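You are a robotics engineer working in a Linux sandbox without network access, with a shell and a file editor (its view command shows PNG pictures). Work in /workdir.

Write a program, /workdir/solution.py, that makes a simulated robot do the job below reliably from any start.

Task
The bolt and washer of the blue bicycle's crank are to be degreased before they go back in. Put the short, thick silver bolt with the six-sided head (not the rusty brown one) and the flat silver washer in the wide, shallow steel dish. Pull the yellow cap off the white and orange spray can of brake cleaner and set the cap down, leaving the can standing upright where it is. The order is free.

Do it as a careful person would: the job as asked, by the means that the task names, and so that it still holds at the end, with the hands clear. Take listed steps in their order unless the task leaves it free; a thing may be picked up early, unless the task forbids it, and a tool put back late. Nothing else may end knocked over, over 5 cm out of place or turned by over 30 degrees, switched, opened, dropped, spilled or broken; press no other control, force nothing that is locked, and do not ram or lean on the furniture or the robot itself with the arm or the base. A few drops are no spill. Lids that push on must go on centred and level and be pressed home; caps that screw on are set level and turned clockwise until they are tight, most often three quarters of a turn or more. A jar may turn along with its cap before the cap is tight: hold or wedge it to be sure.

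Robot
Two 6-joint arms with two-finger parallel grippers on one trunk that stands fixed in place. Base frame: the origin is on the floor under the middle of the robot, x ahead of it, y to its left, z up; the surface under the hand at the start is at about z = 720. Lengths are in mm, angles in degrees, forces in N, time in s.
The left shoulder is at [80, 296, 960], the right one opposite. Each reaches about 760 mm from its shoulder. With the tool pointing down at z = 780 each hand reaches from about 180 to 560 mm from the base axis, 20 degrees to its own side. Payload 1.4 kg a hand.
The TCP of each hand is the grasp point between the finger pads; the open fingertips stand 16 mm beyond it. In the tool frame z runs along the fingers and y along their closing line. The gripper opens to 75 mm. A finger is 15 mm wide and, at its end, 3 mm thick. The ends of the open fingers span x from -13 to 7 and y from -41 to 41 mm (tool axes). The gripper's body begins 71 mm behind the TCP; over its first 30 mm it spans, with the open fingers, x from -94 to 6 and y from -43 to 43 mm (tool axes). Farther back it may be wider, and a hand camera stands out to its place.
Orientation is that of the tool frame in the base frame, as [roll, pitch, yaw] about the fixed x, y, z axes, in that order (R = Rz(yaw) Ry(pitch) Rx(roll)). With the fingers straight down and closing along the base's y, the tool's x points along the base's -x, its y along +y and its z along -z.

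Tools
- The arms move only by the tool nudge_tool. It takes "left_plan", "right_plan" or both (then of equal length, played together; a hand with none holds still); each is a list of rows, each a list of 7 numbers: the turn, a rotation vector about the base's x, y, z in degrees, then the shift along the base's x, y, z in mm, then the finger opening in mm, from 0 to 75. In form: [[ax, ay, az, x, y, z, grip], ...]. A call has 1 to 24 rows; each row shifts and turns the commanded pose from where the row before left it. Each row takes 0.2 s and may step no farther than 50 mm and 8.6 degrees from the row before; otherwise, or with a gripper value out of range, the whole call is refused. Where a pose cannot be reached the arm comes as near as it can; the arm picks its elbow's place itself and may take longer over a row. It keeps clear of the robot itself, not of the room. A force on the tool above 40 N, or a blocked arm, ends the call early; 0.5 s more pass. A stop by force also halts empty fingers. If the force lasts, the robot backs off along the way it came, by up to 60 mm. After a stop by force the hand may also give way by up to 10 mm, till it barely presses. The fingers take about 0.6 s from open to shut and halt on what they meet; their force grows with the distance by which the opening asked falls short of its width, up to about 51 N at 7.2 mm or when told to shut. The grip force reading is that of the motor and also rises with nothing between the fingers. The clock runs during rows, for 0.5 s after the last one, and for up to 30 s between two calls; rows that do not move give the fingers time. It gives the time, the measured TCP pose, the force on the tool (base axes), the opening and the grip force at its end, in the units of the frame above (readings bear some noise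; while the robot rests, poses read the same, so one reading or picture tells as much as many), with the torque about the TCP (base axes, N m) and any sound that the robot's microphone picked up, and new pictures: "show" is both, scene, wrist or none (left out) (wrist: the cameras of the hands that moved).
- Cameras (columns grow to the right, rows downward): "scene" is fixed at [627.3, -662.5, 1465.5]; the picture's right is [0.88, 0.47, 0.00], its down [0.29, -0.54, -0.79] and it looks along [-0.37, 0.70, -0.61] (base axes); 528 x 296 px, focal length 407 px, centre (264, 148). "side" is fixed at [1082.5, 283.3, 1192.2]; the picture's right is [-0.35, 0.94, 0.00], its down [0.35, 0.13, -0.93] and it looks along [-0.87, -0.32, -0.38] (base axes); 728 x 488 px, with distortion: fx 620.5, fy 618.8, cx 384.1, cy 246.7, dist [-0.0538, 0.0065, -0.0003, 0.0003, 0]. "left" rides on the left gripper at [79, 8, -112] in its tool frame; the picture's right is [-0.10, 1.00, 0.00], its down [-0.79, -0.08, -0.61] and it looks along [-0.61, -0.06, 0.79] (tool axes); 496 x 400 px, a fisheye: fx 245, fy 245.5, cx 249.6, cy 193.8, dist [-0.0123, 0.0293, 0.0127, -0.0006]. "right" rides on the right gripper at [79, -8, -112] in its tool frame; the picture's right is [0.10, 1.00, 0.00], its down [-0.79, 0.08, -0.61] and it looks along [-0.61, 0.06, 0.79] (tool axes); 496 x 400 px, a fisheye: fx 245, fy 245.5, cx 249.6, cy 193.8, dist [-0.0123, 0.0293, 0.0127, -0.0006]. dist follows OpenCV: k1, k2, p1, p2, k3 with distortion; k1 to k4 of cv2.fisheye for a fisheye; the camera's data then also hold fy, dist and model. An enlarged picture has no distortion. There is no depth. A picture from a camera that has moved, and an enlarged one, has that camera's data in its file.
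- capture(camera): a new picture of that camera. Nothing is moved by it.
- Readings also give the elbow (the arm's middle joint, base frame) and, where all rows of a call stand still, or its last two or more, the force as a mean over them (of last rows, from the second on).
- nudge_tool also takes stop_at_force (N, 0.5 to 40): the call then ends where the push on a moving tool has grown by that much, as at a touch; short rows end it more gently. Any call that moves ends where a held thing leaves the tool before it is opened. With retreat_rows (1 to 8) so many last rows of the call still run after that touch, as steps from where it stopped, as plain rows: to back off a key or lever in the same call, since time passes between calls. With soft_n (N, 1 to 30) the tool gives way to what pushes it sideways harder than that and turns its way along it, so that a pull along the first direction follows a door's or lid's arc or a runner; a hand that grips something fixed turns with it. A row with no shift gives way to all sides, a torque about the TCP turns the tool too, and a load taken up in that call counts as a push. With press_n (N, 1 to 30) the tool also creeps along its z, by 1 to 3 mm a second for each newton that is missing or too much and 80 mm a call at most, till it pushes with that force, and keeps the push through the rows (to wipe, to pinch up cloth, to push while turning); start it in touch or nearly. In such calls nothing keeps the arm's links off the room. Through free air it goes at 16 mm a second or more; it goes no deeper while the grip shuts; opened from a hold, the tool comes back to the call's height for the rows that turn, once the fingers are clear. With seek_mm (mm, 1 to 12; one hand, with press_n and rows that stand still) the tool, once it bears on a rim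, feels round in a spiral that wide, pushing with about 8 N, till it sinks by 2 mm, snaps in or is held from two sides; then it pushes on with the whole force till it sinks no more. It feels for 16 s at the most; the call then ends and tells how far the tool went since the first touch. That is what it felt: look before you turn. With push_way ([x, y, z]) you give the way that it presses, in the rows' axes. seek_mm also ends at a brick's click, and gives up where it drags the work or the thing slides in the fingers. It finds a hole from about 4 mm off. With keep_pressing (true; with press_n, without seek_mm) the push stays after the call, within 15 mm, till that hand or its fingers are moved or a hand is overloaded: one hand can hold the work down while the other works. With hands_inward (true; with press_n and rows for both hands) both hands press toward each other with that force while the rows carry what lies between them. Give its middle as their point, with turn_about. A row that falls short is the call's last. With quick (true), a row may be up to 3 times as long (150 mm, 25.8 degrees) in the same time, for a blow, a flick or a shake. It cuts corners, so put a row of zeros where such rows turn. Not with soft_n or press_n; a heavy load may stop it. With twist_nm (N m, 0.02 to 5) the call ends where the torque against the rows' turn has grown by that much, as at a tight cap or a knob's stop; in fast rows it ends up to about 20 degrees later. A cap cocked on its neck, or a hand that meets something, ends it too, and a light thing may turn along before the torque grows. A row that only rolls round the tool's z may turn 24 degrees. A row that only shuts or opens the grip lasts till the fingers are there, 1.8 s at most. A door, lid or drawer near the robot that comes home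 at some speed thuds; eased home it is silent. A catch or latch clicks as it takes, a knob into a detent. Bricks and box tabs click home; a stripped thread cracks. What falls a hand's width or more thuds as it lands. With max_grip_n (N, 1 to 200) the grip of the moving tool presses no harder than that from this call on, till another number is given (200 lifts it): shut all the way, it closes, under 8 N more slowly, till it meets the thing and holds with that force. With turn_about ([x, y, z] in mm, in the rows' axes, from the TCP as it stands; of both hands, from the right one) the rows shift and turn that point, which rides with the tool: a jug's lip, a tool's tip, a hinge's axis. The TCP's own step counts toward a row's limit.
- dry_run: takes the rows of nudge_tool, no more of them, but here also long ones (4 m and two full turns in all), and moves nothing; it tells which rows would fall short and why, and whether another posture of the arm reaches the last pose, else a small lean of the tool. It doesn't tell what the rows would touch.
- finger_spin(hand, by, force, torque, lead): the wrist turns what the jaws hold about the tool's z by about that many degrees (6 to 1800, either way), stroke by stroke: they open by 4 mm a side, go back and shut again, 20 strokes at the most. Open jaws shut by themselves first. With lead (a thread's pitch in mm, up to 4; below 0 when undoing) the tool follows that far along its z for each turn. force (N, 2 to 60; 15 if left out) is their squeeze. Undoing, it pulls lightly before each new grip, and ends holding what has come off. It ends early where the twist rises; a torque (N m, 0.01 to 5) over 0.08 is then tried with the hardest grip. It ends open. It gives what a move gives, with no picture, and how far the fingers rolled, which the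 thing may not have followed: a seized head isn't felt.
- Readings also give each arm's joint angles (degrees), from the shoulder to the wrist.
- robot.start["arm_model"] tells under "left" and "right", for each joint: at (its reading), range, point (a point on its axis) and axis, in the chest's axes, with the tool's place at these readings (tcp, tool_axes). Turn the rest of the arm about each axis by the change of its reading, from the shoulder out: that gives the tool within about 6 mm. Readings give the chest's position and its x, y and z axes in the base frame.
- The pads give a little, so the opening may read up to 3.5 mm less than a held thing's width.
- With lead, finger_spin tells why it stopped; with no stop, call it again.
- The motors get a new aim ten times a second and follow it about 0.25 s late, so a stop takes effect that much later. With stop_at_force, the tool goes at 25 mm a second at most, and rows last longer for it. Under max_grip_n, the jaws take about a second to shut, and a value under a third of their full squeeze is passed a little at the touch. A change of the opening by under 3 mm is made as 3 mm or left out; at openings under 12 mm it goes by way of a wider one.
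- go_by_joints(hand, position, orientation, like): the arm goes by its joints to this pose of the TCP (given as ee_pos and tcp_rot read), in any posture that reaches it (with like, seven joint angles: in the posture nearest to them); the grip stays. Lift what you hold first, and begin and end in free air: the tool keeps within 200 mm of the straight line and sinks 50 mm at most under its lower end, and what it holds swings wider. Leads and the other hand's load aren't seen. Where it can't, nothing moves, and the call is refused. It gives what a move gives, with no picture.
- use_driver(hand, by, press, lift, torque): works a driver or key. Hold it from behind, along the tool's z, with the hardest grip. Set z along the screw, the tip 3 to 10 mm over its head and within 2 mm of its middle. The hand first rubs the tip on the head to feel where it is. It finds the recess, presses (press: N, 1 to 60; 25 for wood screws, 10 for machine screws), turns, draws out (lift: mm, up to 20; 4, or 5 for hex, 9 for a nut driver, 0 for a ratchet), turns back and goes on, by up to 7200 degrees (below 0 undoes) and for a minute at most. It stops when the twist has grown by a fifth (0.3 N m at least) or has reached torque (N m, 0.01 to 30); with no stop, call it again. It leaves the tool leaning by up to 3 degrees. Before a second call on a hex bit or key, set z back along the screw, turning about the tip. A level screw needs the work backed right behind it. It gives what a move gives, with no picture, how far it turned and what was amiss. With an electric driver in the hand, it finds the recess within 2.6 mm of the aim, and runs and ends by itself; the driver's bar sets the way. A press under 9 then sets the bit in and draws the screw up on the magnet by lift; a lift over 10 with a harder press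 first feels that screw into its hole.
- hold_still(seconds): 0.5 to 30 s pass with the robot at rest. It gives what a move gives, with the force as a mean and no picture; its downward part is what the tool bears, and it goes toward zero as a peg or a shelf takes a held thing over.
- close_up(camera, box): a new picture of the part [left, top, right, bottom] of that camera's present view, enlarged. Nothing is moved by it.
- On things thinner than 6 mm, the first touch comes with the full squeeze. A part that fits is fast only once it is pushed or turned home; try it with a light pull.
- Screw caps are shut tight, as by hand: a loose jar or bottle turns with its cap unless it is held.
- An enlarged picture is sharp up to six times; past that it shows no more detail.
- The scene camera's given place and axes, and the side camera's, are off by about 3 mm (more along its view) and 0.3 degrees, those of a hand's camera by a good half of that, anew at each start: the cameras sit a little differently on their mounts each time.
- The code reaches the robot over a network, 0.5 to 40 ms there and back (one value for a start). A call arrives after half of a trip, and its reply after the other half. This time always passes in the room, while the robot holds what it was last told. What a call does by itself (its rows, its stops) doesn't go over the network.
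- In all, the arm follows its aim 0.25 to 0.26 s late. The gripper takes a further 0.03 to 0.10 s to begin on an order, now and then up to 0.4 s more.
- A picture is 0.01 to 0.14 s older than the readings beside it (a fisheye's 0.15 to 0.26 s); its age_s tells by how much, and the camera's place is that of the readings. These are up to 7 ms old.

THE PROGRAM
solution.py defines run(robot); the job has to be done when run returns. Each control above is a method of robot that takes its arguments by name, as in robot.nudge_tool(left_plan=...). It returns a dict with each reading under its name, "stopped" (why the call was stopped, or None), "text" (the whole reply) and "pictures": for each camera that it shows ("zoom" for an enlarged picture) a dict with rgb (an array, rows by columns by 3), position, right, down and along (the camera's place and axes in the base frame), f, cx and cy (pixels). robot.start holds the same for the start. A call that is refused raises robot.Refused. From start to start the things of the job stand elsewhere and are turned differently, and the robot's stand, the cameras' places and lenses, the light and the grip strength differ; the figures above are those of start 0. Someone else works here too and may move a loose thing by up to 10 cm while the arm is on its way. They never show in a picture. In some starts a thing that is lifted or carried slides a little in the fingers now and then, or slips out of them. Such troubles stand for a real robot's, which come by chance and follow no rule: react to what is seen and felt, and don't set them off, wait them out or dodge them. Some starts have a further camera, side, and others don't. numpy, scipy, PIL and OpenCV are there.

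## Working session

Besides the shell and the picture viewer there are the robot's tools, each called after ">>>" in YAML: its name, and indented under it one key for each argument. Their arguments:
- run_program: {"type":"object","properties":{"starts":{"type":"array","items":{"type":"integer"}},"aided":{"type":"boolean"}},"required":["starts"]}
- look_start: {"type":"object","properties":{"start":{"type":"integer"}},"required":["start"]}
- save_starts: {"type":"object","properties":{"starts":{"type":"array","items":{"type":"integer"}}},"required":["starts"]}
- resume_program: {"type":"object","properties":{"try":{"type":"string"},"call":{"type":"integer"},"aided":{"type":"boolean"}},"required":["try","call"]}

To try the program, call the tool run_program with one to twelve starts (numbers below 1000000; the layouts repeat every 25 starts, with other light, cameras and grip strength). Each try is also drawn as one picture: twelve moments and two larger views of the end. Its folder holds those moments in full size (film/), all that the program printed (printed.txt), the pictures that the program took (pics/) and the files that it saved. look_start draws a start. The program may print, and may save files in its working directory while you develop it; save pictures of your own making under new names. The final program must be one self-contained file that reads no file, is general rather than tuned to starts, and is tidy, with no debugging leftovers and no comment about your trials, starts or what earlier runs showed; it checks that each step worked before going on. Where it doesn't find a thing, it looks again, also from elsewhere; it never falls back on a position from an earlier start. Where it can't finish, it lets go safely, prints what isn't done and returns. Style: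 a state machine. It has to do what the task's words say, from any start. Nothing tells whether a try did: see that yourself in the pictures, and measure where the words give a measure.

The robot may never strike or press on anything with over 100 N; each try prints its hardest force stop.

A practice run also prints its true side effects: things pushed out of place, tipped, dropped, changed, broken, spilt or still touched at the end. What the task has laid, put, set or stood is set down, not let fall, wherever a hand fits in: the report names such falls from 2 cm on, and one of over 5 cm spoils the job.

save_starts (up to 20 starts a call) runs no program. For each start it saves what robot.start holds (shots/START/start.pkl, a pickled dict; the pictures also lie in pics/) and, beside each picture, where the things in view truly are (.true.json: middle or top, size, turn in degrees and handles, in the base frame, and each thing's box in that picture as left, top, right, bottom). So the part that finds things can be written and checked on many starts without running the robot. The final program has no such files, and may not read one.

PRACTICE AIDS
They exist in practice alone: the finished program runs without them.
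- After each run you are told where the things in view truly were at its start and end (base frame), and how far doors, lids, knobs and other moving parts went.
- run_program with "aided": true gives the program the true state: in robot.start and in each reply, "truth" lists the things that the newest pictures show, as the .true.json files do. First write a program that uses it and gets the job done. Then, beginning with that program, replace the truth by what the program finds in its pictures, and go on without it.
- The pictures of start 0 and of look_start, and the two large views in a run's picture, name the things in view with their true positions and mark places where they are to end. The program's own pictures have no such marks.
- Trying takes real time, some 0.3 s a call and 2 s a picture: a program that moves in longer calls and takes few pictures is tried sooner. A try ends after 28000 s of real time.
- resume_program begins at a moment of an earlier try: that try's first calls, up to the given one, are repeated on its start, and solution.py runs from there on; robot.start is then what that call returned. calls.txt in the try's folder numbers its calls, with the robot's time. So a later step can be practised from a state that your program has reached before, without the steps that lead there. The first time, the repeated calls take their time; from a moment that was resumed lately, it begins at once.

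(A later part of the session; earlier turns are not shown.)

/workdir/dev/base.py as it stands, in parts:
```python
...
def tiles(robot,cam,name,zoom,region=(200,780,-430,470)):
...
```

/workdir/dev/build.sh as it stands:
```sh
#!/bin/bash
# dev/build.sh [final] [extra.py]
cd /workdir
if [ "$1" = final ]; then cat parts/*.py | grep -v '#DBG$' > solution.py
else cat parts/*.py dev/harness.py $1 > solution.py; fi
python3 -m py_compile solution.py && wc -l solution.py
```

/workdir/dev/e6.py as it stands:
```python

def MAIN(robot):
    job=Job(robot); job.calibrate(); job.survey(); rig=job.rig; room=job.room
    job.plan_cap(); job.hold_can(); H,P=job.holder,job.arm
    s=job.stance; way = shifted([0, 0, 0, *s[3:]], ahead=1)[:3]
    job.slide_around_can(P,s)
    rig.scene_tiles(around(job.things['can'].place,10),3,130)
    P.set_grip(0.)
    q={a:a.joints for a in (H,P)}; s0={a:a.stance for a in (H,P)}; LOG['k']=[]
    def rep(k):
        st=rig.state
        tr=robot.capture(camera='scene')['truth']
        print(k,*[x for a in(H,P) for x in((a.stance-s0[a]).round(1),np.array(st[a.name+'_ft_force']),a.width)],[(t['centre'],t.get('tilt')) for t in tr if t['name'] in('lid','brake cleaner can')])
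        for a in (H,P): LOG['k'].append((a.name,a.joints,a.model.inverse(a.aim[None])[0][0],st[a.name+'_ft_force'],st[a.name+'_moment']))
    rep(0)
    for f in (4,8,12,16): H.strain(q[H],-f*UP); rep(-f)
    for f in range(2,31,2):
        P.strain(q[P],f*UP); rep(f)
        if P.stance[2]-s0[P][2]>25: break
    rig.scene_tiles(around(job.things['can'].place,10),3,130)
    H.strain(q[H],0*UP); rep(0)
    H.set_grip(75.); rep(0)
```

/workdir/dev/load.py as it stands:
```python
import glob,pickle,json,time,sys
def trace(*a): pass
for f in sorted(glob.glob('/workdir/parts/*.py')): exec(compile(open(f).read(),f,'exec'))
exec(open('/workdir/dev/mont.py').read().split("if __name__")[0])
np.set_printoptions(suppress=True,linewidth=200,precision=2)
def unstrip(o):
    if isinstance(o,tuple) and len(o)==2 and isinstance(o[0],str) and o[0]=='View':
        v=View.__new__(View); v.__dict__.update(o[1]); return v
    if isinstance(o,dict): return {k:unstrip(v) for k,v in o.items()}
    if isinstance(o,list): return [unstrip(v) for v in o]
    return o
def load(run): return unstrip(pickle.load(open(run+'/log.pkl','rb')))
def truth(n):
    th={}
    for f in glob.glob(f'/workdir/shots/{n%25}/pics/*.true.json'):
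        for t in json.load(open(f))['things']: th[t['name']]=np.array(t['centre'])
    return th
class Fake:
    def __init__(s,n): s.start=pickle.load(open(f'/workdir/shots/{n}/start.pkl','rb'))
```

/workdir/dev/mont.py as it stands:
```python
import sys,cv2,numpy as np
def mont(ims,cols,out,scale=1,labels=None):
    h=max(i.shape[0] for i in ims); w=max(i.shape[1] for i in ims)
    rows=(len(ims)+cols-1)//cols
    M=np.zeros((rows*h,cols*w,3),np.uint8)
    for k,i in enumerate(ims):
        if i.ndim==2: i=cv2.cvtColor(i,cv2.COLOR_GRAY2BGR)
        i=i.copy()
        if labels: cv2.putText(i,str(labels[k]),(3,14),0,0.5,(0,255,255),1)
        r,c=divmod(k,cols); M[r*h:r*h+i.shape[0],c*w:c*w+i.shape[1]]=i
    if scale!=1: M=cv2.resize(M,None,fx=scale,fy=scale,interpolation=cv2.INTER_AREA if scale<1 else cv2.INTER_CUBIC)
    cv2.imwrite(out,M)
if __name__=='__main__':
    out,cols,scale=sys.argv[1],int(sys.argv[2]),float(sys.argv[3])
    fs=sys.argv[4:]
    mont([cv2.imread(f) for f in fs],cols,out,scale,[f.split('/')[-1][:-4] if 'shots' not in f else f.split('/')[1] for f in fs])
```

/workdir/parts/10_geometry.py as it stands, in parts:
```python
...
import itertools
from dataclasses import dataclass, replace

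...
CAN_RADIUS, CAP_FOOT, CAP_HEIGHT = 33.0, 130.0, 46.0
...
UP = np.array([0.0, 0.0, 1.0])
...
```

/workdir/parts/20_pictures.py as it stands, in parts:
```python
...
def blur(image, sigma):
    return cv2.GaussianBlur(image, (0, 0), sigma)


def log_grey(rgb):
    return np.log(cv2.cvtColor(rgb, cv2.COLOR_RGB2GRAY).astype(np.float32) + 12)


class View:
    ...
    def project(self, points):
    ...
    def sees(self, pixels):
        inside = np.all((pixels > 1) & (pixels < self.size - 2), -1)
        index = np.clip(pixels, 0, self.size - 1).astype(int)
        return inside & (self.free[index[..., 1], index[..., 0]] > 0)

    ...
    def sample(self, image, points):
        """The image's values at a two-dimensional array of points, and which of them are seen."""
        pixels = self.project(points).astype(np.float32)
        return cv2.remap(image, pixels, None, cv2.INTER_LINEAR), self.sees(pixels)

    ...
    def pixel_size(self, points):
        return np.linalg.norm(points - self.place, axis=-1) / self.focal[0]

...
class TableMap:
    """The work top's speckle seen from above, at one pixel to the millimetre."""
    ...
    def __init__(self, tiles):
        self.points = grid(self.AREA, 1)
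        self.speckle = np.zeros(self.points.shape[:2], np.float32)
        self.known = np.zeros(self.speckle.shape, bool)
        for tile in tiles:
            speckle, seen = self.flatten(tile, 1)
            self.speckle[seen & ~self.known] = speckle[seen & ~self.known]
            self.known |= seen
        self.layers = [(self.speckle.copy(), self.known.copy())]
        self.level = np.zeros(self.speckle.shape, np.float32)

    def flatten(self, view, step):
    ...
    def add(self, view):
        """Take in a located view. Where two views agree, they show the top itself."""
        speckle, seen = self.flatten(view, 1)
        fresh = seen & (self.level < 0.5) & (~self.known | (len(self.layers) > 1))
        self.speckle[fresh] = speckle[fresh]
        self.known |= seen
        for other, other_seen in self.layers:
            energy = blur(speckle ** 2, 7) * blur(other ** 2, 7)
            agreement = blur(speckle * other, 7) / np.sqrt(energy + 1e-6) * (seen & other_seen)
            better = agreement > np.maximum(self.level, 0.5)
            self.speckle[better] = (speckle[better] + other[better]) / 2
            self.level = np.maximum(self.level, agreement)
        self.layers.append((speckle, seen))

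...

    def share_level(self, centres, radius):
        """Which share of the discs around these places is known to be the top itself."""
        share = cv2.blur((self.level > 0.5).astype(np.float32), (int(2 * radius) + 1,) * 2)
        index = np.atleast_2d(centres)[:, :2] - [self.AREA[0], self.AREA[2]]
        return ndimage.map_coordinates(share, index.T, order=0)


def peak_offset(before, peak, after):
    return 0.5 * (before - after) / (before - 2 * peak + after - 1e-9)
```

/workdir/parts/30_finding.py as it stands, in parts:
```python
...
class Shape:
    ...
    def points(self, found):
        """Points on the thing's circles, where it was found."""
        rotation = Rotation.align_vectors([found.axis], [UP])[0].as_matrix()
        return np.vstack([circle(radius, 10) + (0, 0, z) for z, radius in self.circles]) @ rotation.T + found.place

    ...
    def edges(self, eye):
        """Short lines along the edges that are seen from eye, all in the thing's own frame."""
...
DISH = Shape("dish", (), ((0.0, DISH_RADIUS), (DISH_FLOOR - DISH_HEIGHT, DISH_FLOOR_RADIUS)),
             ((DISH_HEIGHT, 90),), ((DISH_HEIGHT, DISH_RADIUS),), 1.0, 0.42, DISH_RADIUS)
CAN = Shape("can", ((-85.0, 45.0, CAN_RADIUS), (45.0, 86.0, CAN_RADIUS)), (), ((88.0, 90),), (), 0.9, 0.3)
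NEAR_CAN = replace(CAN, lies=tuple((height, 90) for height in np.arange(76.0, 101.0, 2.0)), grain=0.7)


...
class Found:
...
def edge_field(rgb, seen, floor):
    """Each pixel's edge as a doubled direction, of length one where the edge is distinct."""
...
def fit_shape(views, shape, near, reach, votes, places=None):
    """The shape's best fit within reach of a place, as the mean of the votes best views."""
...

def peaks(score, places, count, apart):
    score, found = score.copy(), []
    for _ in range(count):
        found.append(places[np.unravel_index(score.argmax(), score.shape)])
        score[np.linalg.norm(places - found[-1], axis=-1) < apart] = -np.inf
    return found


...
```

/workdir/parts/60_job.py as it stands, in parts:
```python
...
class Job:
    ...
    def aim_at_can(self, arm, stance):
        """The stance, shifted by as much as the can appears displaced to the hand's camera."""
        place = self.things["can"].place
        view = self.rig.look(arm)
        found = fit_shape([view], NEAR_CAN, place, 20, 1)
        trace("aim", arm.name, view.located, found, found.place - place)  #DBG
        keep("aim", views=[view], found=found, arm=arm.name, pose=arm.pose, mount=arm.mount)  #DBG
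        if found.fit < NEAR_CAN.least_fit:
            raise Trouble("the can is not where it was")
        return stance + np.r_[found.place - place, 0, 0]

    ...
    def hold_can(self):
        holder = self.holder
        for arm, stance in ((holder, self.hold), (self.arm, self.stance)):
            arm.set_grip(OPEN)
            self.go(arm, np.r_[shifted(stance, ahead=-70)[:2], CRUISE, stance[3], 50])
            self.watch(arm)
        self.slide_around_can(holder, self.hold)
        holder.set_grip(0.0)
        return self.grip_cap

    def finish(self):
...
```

View /workdir/v/a.png

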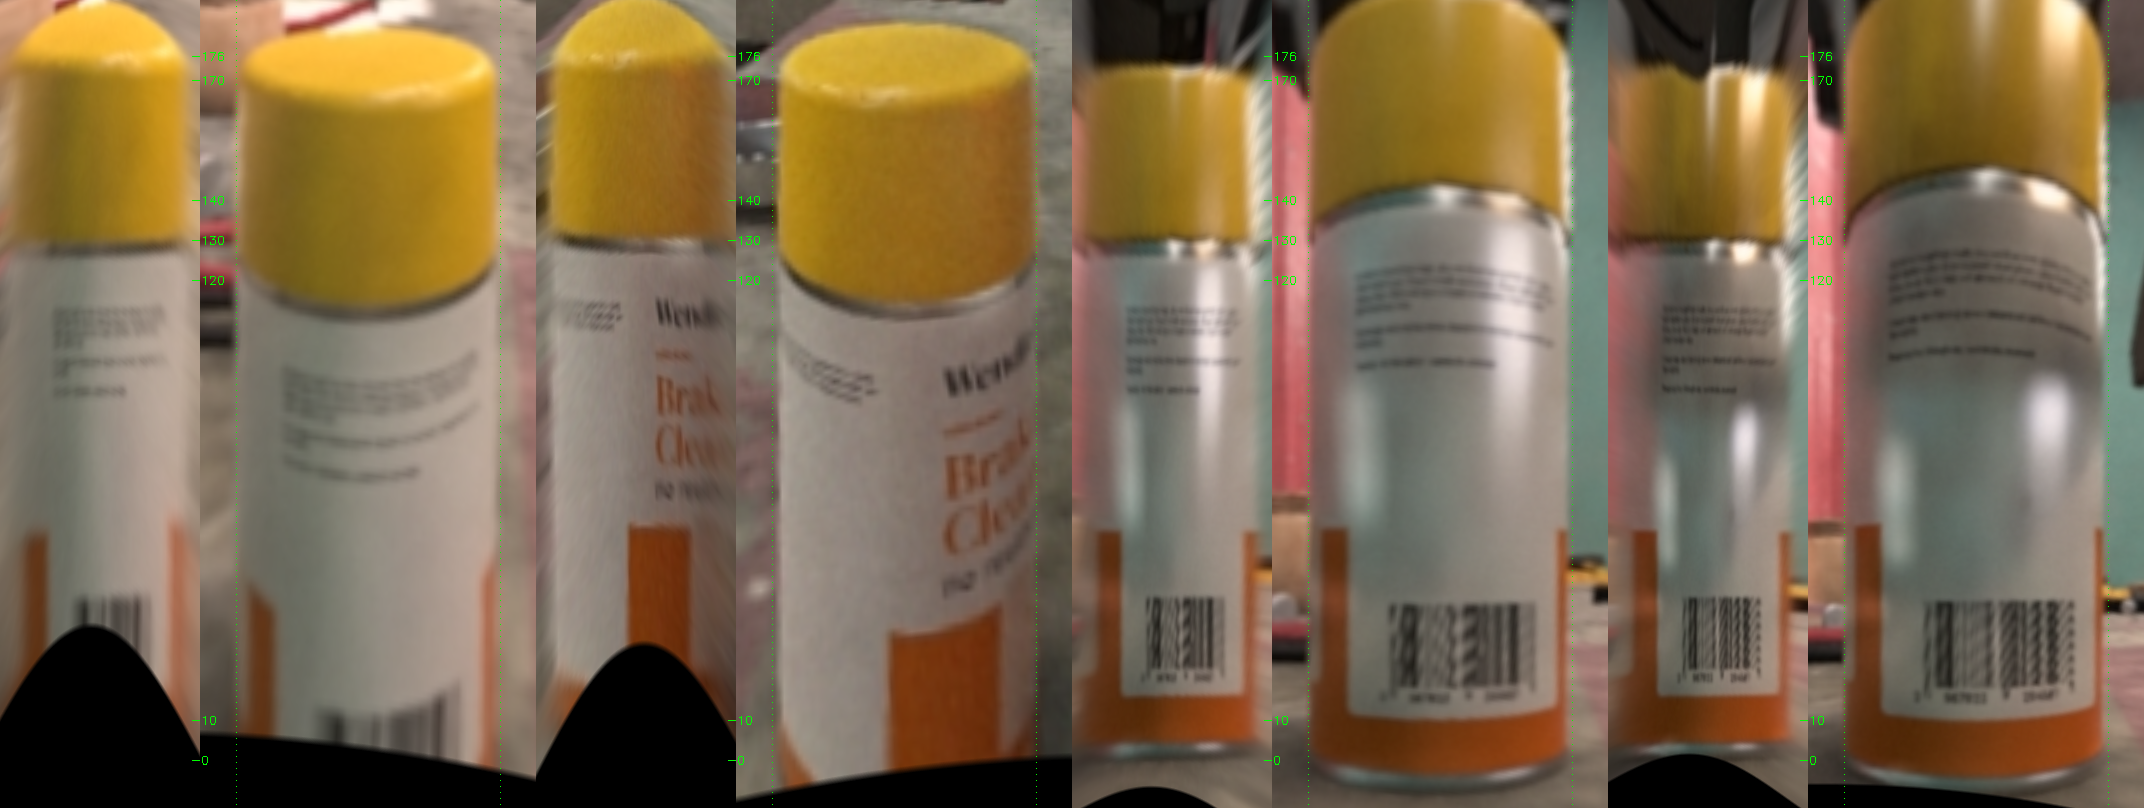

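```bash
cd /workdir; python3 - <<'E'
p='/workdir/parts/30_finding.py'; s=open(p).read()
s=s.replace('''NEAR_CAN = replace(CAN, lies=tuple((height, 90) for height in np.arange(76.0, 101.0, 2.0)), grain=0.7)
''','')
s=s.replace("((-85.0, 45.0, CAN_RADIUS), (45.0, 86.0, CAN_RADIUS))","((-85.0, 42.0, 32.0), (42.0, 86.5, 32.0))")
s=s.replace('''def peaks(score''','''def follow(views, shape, place, reach, rise=0):
    """The best place near the given one for a large upright thing, and the share of it that is in sight.

    The fit counts only what is in sight, and holds from close by as well.
    """
    steps = np.arange(-reach, reach + 0.1, reach / 12)
    offsets = np.array(list(itertools.product(steps, steps, np.arange(-rise, rise + 1, 2))))
    fits, shares = np.zeros((2, len(offsets)))
    for view in views:
        lines = shape.edges(view.place - place)[::2] + place
        pixels = view.project(lines + offsets[:, None, None])
        middles, way = pixels.mean(2).astype(np.float32), (pixels[:, :, 1] - pixels[:, :, 0]) @ [1j, 1]
        field = cv2.remap(edge_field(view.rgb, view.free, 0.025), middles, None, cv2.INTER_LINEAR) @ [1, -1j]
        fits -= (field * (way / (abs(way) + 1e-9)) ** 2).real.mean(1)
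        shares += view.sees(middles).mean(1)
    fits /= np.maximum(shares, 0.5)
    best = fits.argmax()
    return Found(place + offsets[best], UP, float(fits[best])), shares[best]


def peaks(score''')
open(p,'w').write(s)
p='/workdir/parts/10_geometry.py'; s=open(p).read()
s=s.replace("import dataclass, replace","import dataclass")
open(p,'w').write(s)
p='/workdir/parts/60_job.py'; s=open(p).read()
s=s.replace("found = fit_shape([view], NEAR_CAN, place, 20, 1)","found, _ = follow([view], CAN, place, 12, 0 if view.located else 10)").replace("NEAR_CAN","CAN")
s=s.replace("        return self.grip_cap\n","")
open(p,'w').write(s)
E
cat > dev/t15.py <<'E'
exec(open('dev/load.py').read())
D=load('runs/012_start14'); c=np.array([487.3,-9.8,808.])
for l in D['looks']:
    t=time.time()
    for v in l['views']:
        print(l['call'],[(f.place,round(f.fit,2),round(s,2)) for f,s in (follow([v],CAN,c,12),follow([v],CAN,c,12,10),follow([v],DISH,np.array([333,300,762.]),12))],round(time.time()-t,1))
E
python3 dev/t15.py; dev/build.sh dev/e6.py
```

```text
74 [(array([487.3,  -8.8, 808. ]), 0.71, np.float64(0.88)), (array([487.3, -12.8, 806. ]), 0.74, np.float64(0.89)), (array([321., 288., 762.]), 0.0, np.float64(0.0))] 0.7
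74 [(array([487.3, -10.8, 808. ]), 0.76, np.float64(1.0)), (array([496.3, -19.8, 818. ]), 0.77, np.float64(1.0)), (array([333., 298., 762.]), 0.42, np.float64(1.0))] 1.0
78 [(array([488.3, -10.8, 808. ]), 0.74, np.float64(0.89)), (array([486.3,  -5.8, 806. ]), 0.74, np.float64(0.91)), (array([333., 300., 762.]), 0.19, np.float64(1.0))] 0.4
78 [(array([489.3, -12.8, 808. ]), 0.69, np.float64(1.0)), (array([490.3, -13.8, 810. ]), 0.69, np.float64(1.0)), (array([333., 299., 762.]), 0.42, np.float64(1.0))] 0.8
80 [(array([487.3,  -9.8, 808. ]), 0.66, np.float64(0.98)), (array([488.3, -11.8, 810. ]), 0.69, np.float64(0.97)), (array([321., 288., 762.]), 0.0, np.float64(0.0))] 0.4
89 [(array([487.3,  -9.8, 808. ]), 0.69, np.float64(0.84)), (array([487.3,  -9.8, 808. ]), 0.69, np.float64(0.84)), (array([321., 288., 762.]), 0.0, np.float64(0.0))] 0.5
1368 solution.py
```

>>> run_program:
  starts: [14]
  aided: true

```text
start 14: the program ran to its end; ended at 107 s after 136 calls; force stops 0; side effects: lubricant can/cap is still touched; picture: runs/013_start14/film.png
truly, at the start (base frame, mm): crank bolt middle [406.0, -145.0, 732.0], turned 89.0 degrees; parts dish middle [333.0, 293.0, 741.0], turned -57.0 degrees; 22 mm washer middle [298.0, 117.0, 721.0], turned 121.0 degrees; brake cleaner can middle [487.0, -12.0, 801.0], turned 77.0 degrees; open tin middle [280.0, -490.0, 757.0], turned -90.0 degrees; lid middle [487.0, -12.0, 873.0], turned 77.0 degrees; pedal middle [363.0, -641.0, 730.0], turned -10.0 degrees; pedal platform middle [360.0, -654.0, 730.0], turned to 0.0 degrees (shut 0.0, open 360.0); screwdriver middle [658.0, 210.0, 728.0], turned -152.0 degrees; 13 mm spanner middle [591.0, -290.0, 723.0], turned -177.0 degrees
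truly, at the end (base frame, mm): crank bolt middle [406.0, -145.0, 732.0], turned 89.0 degrees; parts dish middle [333.0, 293.0, 741.0], turned -57.0 degrees; 22 mm washer middle [298.0, 117.0, 721.0], turned 121.0 degrees; brake cleaner can middle [486.0, -12.0, 801.0], turned 77.0 degrees; lid middle [496.0, 0.0, 901.0], turned 78.0 degrees; steel pin middle [679.0, 51.0, 723.0], turned -177.0 degrees; pliers handle middle [627.0, -164.0, 725.0], turned to 0.0 degrees (shut 0.0, open 28.0); black pliers middle [625.0, -175.0, 725.0], turned 10.0 degrees; screwdriver middle [658.0, 210.0, 728.0], turned -152.0 degrees; pliers handle middle [618.0, -220.0, 726.0], turned to 0.0 degrees (shut 0.0, open 28.0); crank dust cap middle [742.0, 84.0, 724.0], turned -90.0 degrees; red pliers middle [623.0, -242.0, 726.0], turned 2.0 degrees; 10 mm spanner middle [730.0, 128.0, 723.0], turned 152.0 degrees; socket wrench middle [753.0, -22.0, 730.0], turned -168.0 degrees; 13 mm spanner middle [591.0, -290.0, 723.0], turned -177.0 degrees; crank dust cap middle [750.0, 150.0, 724.0], turned -90.0 degrees
truly, parts that move: pedal platform turns from 0 (shut) to 360 (open) degrees: 0 at the start, 0 to 0 on the way, 0 at the end; pliers handle turns from 0 (shut) to 28 (open) degrees: 0 at the start, 0 to 0 on the way, 0 at the end; pliers handle turns from 0 (shut) to 28 (open) degrees: 0 at the start, 0 to 0 on the way, 0 at the end; pliers handle turns from 0 (shut) to 28 (open) degrees: 0 at the start, 0 to 0 on the way, 0 at the end
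0 [0. 0. 0. 0. 0.] [-0.9  2.7  3. ] 65.3 [0. 0. 0. 0. 0.] [ 1.9 -0.5  0.7] 64.8 [([486.0, -13.0, 801.0], 0), ([486.0, -13.0, 873.0], 0)]
-4 [ 0.6  2.2 -0.8  0.2 -0.1] [ 0.7 -0.8  3.6] 65.3 [-0.  -0.   0.   0.1 -0.1] [ 1.9 -0.3  0. ] 64.8 [([486.0, -13.0, 801.0], 0), ([486.0, -13.0, 873.0], 0)]
-8 [ 0.3  2.  -2.   0.3 -0.2] [ 0.5 -1.6  6.2] 65.3 [-0.   0.1 -0.1  0.1 -0.1] [ 2.9 -0.7  1.2] 64.8 [([486.0, -13.0, 801.0], 0), ([486.0, -13.0, 873.0], 0)]
-12 [-1.3  1.7 -4.2  0.4 -0.6] [ 0.4 -0.2 11.2] 65.3 [ 0.1  0.1 -0.1  0.1 -0.1] [ 2.3 -0.5  0.3] 64.8 [([486.0, -13.0, 801.0], 0), ([486.0, -13.0, 873.0], 0)]
-16 [-1.8  2.2 -5.7  0.4 -0.8] [ 0.1 -1.2 15.1] 65.3 [ 0.1  0.1 -0.1  0.1 -0.1] [ 1.7 -0.1  0.2] 64.8 [([486.0, -13.0, 801.0], 0), ([486.0, -13.0, 873.0], 0)]
2 [-1.8  2.2 -5.7  0.3 -0.8] [ 0.1 -0.3 15.1] 65.3 [ 0.5 -0.6  0.4  0.1 -0.1] [-3.  -1.3 -3. ] 64.8 [([486.0, -13.0, 801.0], 0), ([486.0, -13.0, 873.0], 0)]
4 [-1.8  2.2 -5.7  0.3 -0.8] [-0.4 -0.2 15.4] 65.3 [ 0.7 -0.6  0.9  0.1  0. ] [-1.6 -0.6 -3.8] 64.8 [([486.0, -13.0, 801.0], 0), ([486.0, -13.0, 873.0], 0)]
6 [-1.8  2.2 -5.7  0.3 -0.8] [ 0.2 -0.6 15.1] 65.3 [ 8.7  7.3 20.7  0.5  2.7] [ 4.8  1.  -0.8] 64.8 [([486.0, -13.0, 801.0], 0), ([495.0, -5.0, 893.0], 4)]
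8 [-1.8  2.2 -5.7  0.3 -0.8] [ 0.1 -0.6 15.2] 65.3 [ 8.4 10.3 26.9  0.9  3.9] [ 4.3  1.1 -1. ] 64.8 [([486.0, -13.0, 801.0], 0), ([494.0, -2.0, 899.0], 5)]
0 [ 1.1  2.4  0.2  0.5 -0.1] [-2.5  0.9  3. ] 65.3 [ 7.9 11.2 27.7  1.   4.3] [ 2.9  0.6 -1.1] 64.8 [([486.0, -12.0, 801.0], 0), ([494.0, -1.0, 900.0], 5)]
0 [ 1.   2.4  0.1  0.4 -0.2] [-1.9  1.6  1. ] 74.9 [ 9.8 12.  28.5  0.8  4.5] [ 3.1 -0.1 -1.3] 64.8 [([486.0, -12.0, 801.0], 0), ([496.0, 0.0, 901.0], 6)]
calls 136, robot time 107, real 163, cpu 27
```

```bash
cd /workdir; cat runs/013*/printed.txt | cut -c1-220; grep "aim\|locate" runs/013*/trace.txt | tail -8
```

```text
0 [0. 0. 0. 0. 0.] [-0.9  2.7  3. ] 65.3 [0. 0. 0. 0. 0.] [ 1.9 -0.5  0.7] 64.8 [([486.0, -13.0, 801.0], 0), ([486.0, -13.0, 873.0], 0)]
-4 [ 0.6  2.2 -0.8  0.2 -0.1] [ 0.7 -0.8  3.6] 65.3 [-0.  -0.   0.   0.1 -0.1] [ 1.9 -0.3  0. ] 64.8 [([486.0, -13.0, 801.0], 0), ([486.0, -13.0, 873.0], 0)]
-8 [ 0.3  2.  -2.   0.3 -0.2] [ 0.5 -1.6  6.2] 65.3 [-0.   0.1 -0.1  0.1 -0.1] [ 2.9 -0.7  1.2] 64.8 [([486.0, -13.0, 801.0], 0), ([486.0, -13.0, 873.0], 0)]
-12 [-1.3  1.7 -4.2  0.4 -0.6] [ 0.4 -0.2 11.2] 65.3 [ 0.1  0.1 -0.1  0.1 -0.1] [ 2.3 -0.5  0.3] 64.8 [([486.0, -13.0, 801.0], 0), ([486.0, -13.0, 873.0], 0)]
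-16 [-1.8  2.2 -5.7  0.4 -0.8] [ 0.1 -1.2 15.1] 65.3 [ 0.1  0.1 -0.1  0.1 -0.1] [ 1.7 -0.1  0.2] 64.8 [([486.0, -13.0, 801.0], 0), ([486.0, -13.0, 873.0], 0)]
2 [-1.8  2.2 -5.7  0.3 -0.8] [ 0.1 -0.3 15.1] 65.3 [ 0.5 -0.6  0.4  0.1 -0.1] [-3.  -1.3 -3. ] 64.8 [([486.0, -13.0, 801.0], 0), ([486.0, -13.0, 873.0], 0)]
4 [-1.8  2.2 -5.7  0.3 -0.8] [-0.4 -0.2 15.4] 65.3 [ 0.7 -0.6  0.9  0.1  0. ] [-1.6 -0.6 -3.8] 64.8 [([486.0, -13.0, 801.0], 0), ([486.0, -13.0, 873.0], 0)]
6 [-1.8  2.2 -5.7  0.3 -0.8] [ 0.2 -0.6 15.1] 65.3 [ 8.7  7.3 20.7  0.5  2.7] [ 4.8  1.  -0.8] 64.8 [([486.0, -13.0, 801.0], 0), ([495.0, -5.0, 893.0], 4)]
8 [-1.8  2.2 -5.7  0.3 -0.8] [ 0.1 -0.6 15.2] 65.3 [ 8.4 10.3 26.9  0.9  3.9] [ 4.3  1.1 -1. ] 64.8 [([486.0, -13.0, 801.0], 0), ([494.0, -2.0, 899.0], 5)]
0 [ 1.1  2.4  0.2  0.5 -0.1] [-2.5  0.9  3. ] 65.3 [ 7.9 11.2 27.7  1.   4.3] [ 2.9  0.6 -1.1] 64.8 [([486.0, -12.0, 801.0], 0), ([494.0, -1.0, 900.0], 5)]
0 [ 1.   2.4  0.1  0.4 -0.2] [-1.9  1.6  1. ] 74.9 [ 9.8 12.  28.5  0.8  4.5] [ 3.1 -0.1 -1.3] 64.8 [([486.0, -12.0, 801.0], 0), ([496.0, 0.0, 901.0], 6)]
calls 136, robot time 107, real 163, cpu 27
[79 58] locate left True [477.81  55.66 825.56] [-0.1  -3.91  1.24] [-0.23  0.18 -0.71]
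[79 58] aim left True <[488.1  -9.5 808. ] fit 0.68> [0. 0. 0.]
[86 64] locate left True [481.71  37.43 820.77] [ 1.39  2.54 -0.39] [0.08 0.01 0.23]
[86 64] aim left True <[488.1  -9.5 808. ] fit 0.70> [0. 0. 0.]
[97 75] locate right True [501.43 -82.11 886.41] [0.33 0.41 0.1 ] [-0.08 -0.05  0.04]
[97 75] aim right True <[487.1  -8.5 808. ] fit 0.79> [-1.  1.  0.]
[104 82] locate right True [494.13 -52.7  882.33] [-0.05 -0.    0.19] [ 0.   -0.04 -0.08]
[104 82] aim right True <[487.1  -8.5 808. ] fit 0.78> [-1.  1.  0.]
```

```bash
cd /workdir; cat > dev/t16.py <<'E'
exec(open('dev/load.py').read())
ims=[]
for n in (5,9,12,21):
    D=load(f'runs/006_start{n}'); M=TableMap(D['scene'])
    vs=[h['view'] for h in D['hand']]
    for v in vs: M.add(v)
    P=M.points[20:650,150:1050]; rgb=np.zeros(P.shape,np.uint8); have=np.zeros(P.shape[:2],bool)
    for t in D['scene']:
        im,seen=t.sample(t.rgb,P); rgb[seen&~have]=im[seen&~have]; have|=seen
    # colour disagreement between the views
    L=[]
    for v in vs:
        g,seen=v.sample(log_grey(v.rgb),P); seen&=v.pixel_size(P)<2.2; w=seen.astype(np.float32)
        f=blur(g*w,2)/(blur(w,2)+1e-4)-blur(g*w,20)/(blur(w,20)+1e-4); L.append(np.where(seen,f,np.nan))
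    g=log_grey(rgb); w=have.astype(np.float32); f0=blur(g*w,2)/(blur(w,2)+1e-4)-blur(g*w,20)/(blur(w,20)+1e-4)
    dis=np.nanmin(np.array([np.where(np.isnan(l),9,np.sqrt(blur(np.nan_to_num(l-f0).astype(np.float32)**2,4))) for l in L]),0)
    a=rgb[...,::-1].copy(); a[M.level[20:650,150:1050]<.5]//=3
    b=cv2.applyColorMap(np.clip(dis*1000,0,255).astype(np.uint8),cv2.COLORMAP_JET)
    ims+=[cv2.resize(x,None,fx=.5,fy=.5,interpolation=cv2.INTER_AREA) for x in(rgb[...,::-1],a,b)]
mont(ims,3,'v/a.png')
E
python3 dev/t16.py
```

```text
(no output)
```

View /workdir/v/a.png

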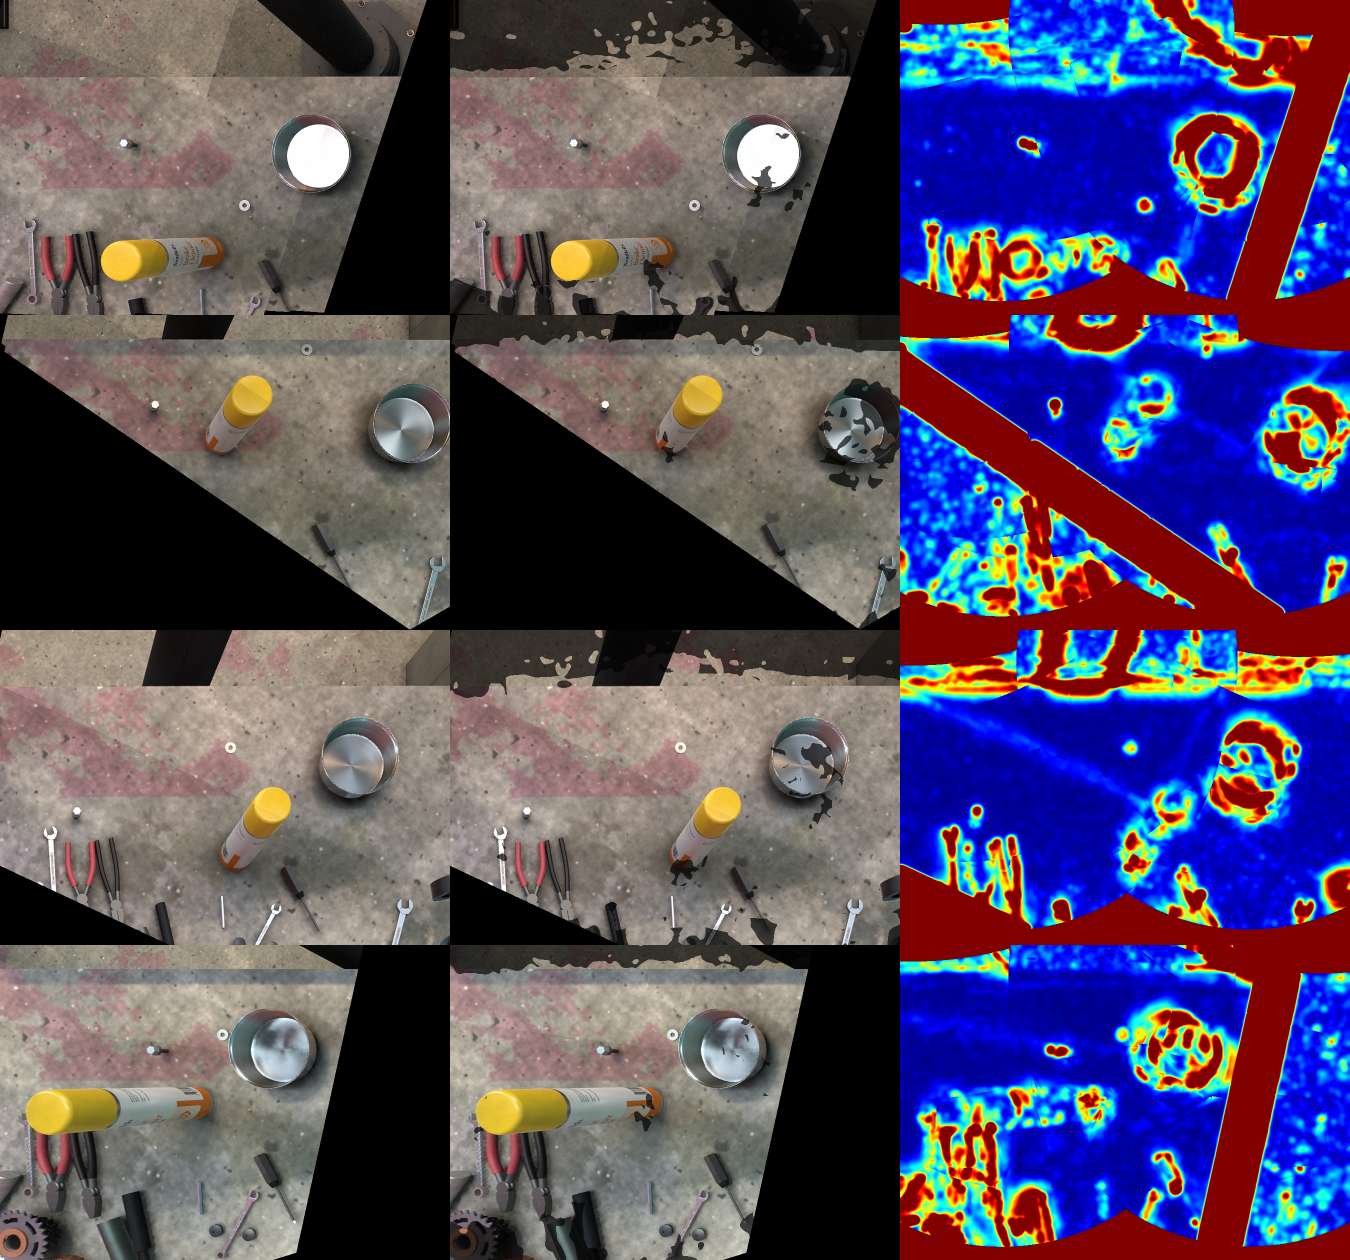

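```bash
cd /workdir; python3 - <<'E'
p='/workdir/parts/20_pictures.py'; s=open(p).read()
s=s.replace('''        self.layers = [(self.speckle.copy(), self.known.copy())]
        self.level = np.zeros(self.speckle.shape, np.float32)
''','''        self.layers = [(self.speckle.copy(), self.known.copy(), tiles[0].place)]
        self.level = np.zeros(self.speckle.shape, np.float32)
        self.unlike = np.ones(self.speckle.shape, np.float32)
''')
s=s.replace("for other, other_seen in self.layers:","for other, other_seen, other_place in self.layers:")
s=s.replace('''        self.layers.append((speckle, seen))''','''            if np.linalg.norm(view.place - other_place) > 200:
                difference = blur(speckle - other, 1.5) ** 2 + ~(seen & other_seen)
                self.unlike = np.minimum(self.unlike, np.sqrt(blur(difference, 4)))
        self.layers.append((speckle, seen, view.place))''')
a=s.index("    def share_level"); b=s.index("def peak_offset")
s=s[:a]+'''    def roughness(self, places, radius):
        """How unlike the views are within radius of the places: near zero where the top is bare."""
        worst = cv2.dilate(self.unlike, cv2.getStructuringElement(cv2.MORPH_ELLIPSE, (2 * radius + 1,) * 2))
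        index = np.moveaxis(places[..., :2] - [self.AREA[0], self.AREA[2]], -1, 0)
        return ndimage.map_coordinates(worst, index, order=0, cval=1.0)


'''+s[b:]
open(p,'w').write(s)
E
cat > dev/t16.py <<'E'
exec(open('dev/load.py').read())
ims=[]
for n in (5,9,12,21,1,8,16,19):
    D=load(f'runs/006_start{n}'); M=TableMap(D['scene'])
    for h in D['hand']: M.add(h['view'])
    P=M.points[20:650,150:1050]
    for dis in (M.unlike[20:650,150:1050],M.roughness(P,48)):
        b=cv2.applyColorMap(np.clip(dis*500,0,255).astype(np.uint8),cv2.COLORMAP_JET)
        ims+=[cv2.resize(b,None,fx=.4,fy=.4,interpolation=cv2.INTER_AREA)]
    print(n,np.percentile(dis,[2,5,10,20,30]))
mont(ims,4,'v/a.png')
E
python3 dev/t16.py
```

```text
5 [0.07 0.09 0.13 0.28 0.45]
9 [0.08 0.09 0.1  0.29 0.6 ]
12 [0.07 0.08 0.1  0.15 0.33]
21 [0.09 0.12 0.19 0.46 0.6 ]
1 [0.07 0.08 0.11 0.16 0.46]
8 [0.08 0.1  0.13 0.26 0.46]
16 [0.06 0.08 0.11 0.33 0.53]
19 [0.08 0.09 0.11 0.2  0.42]
```

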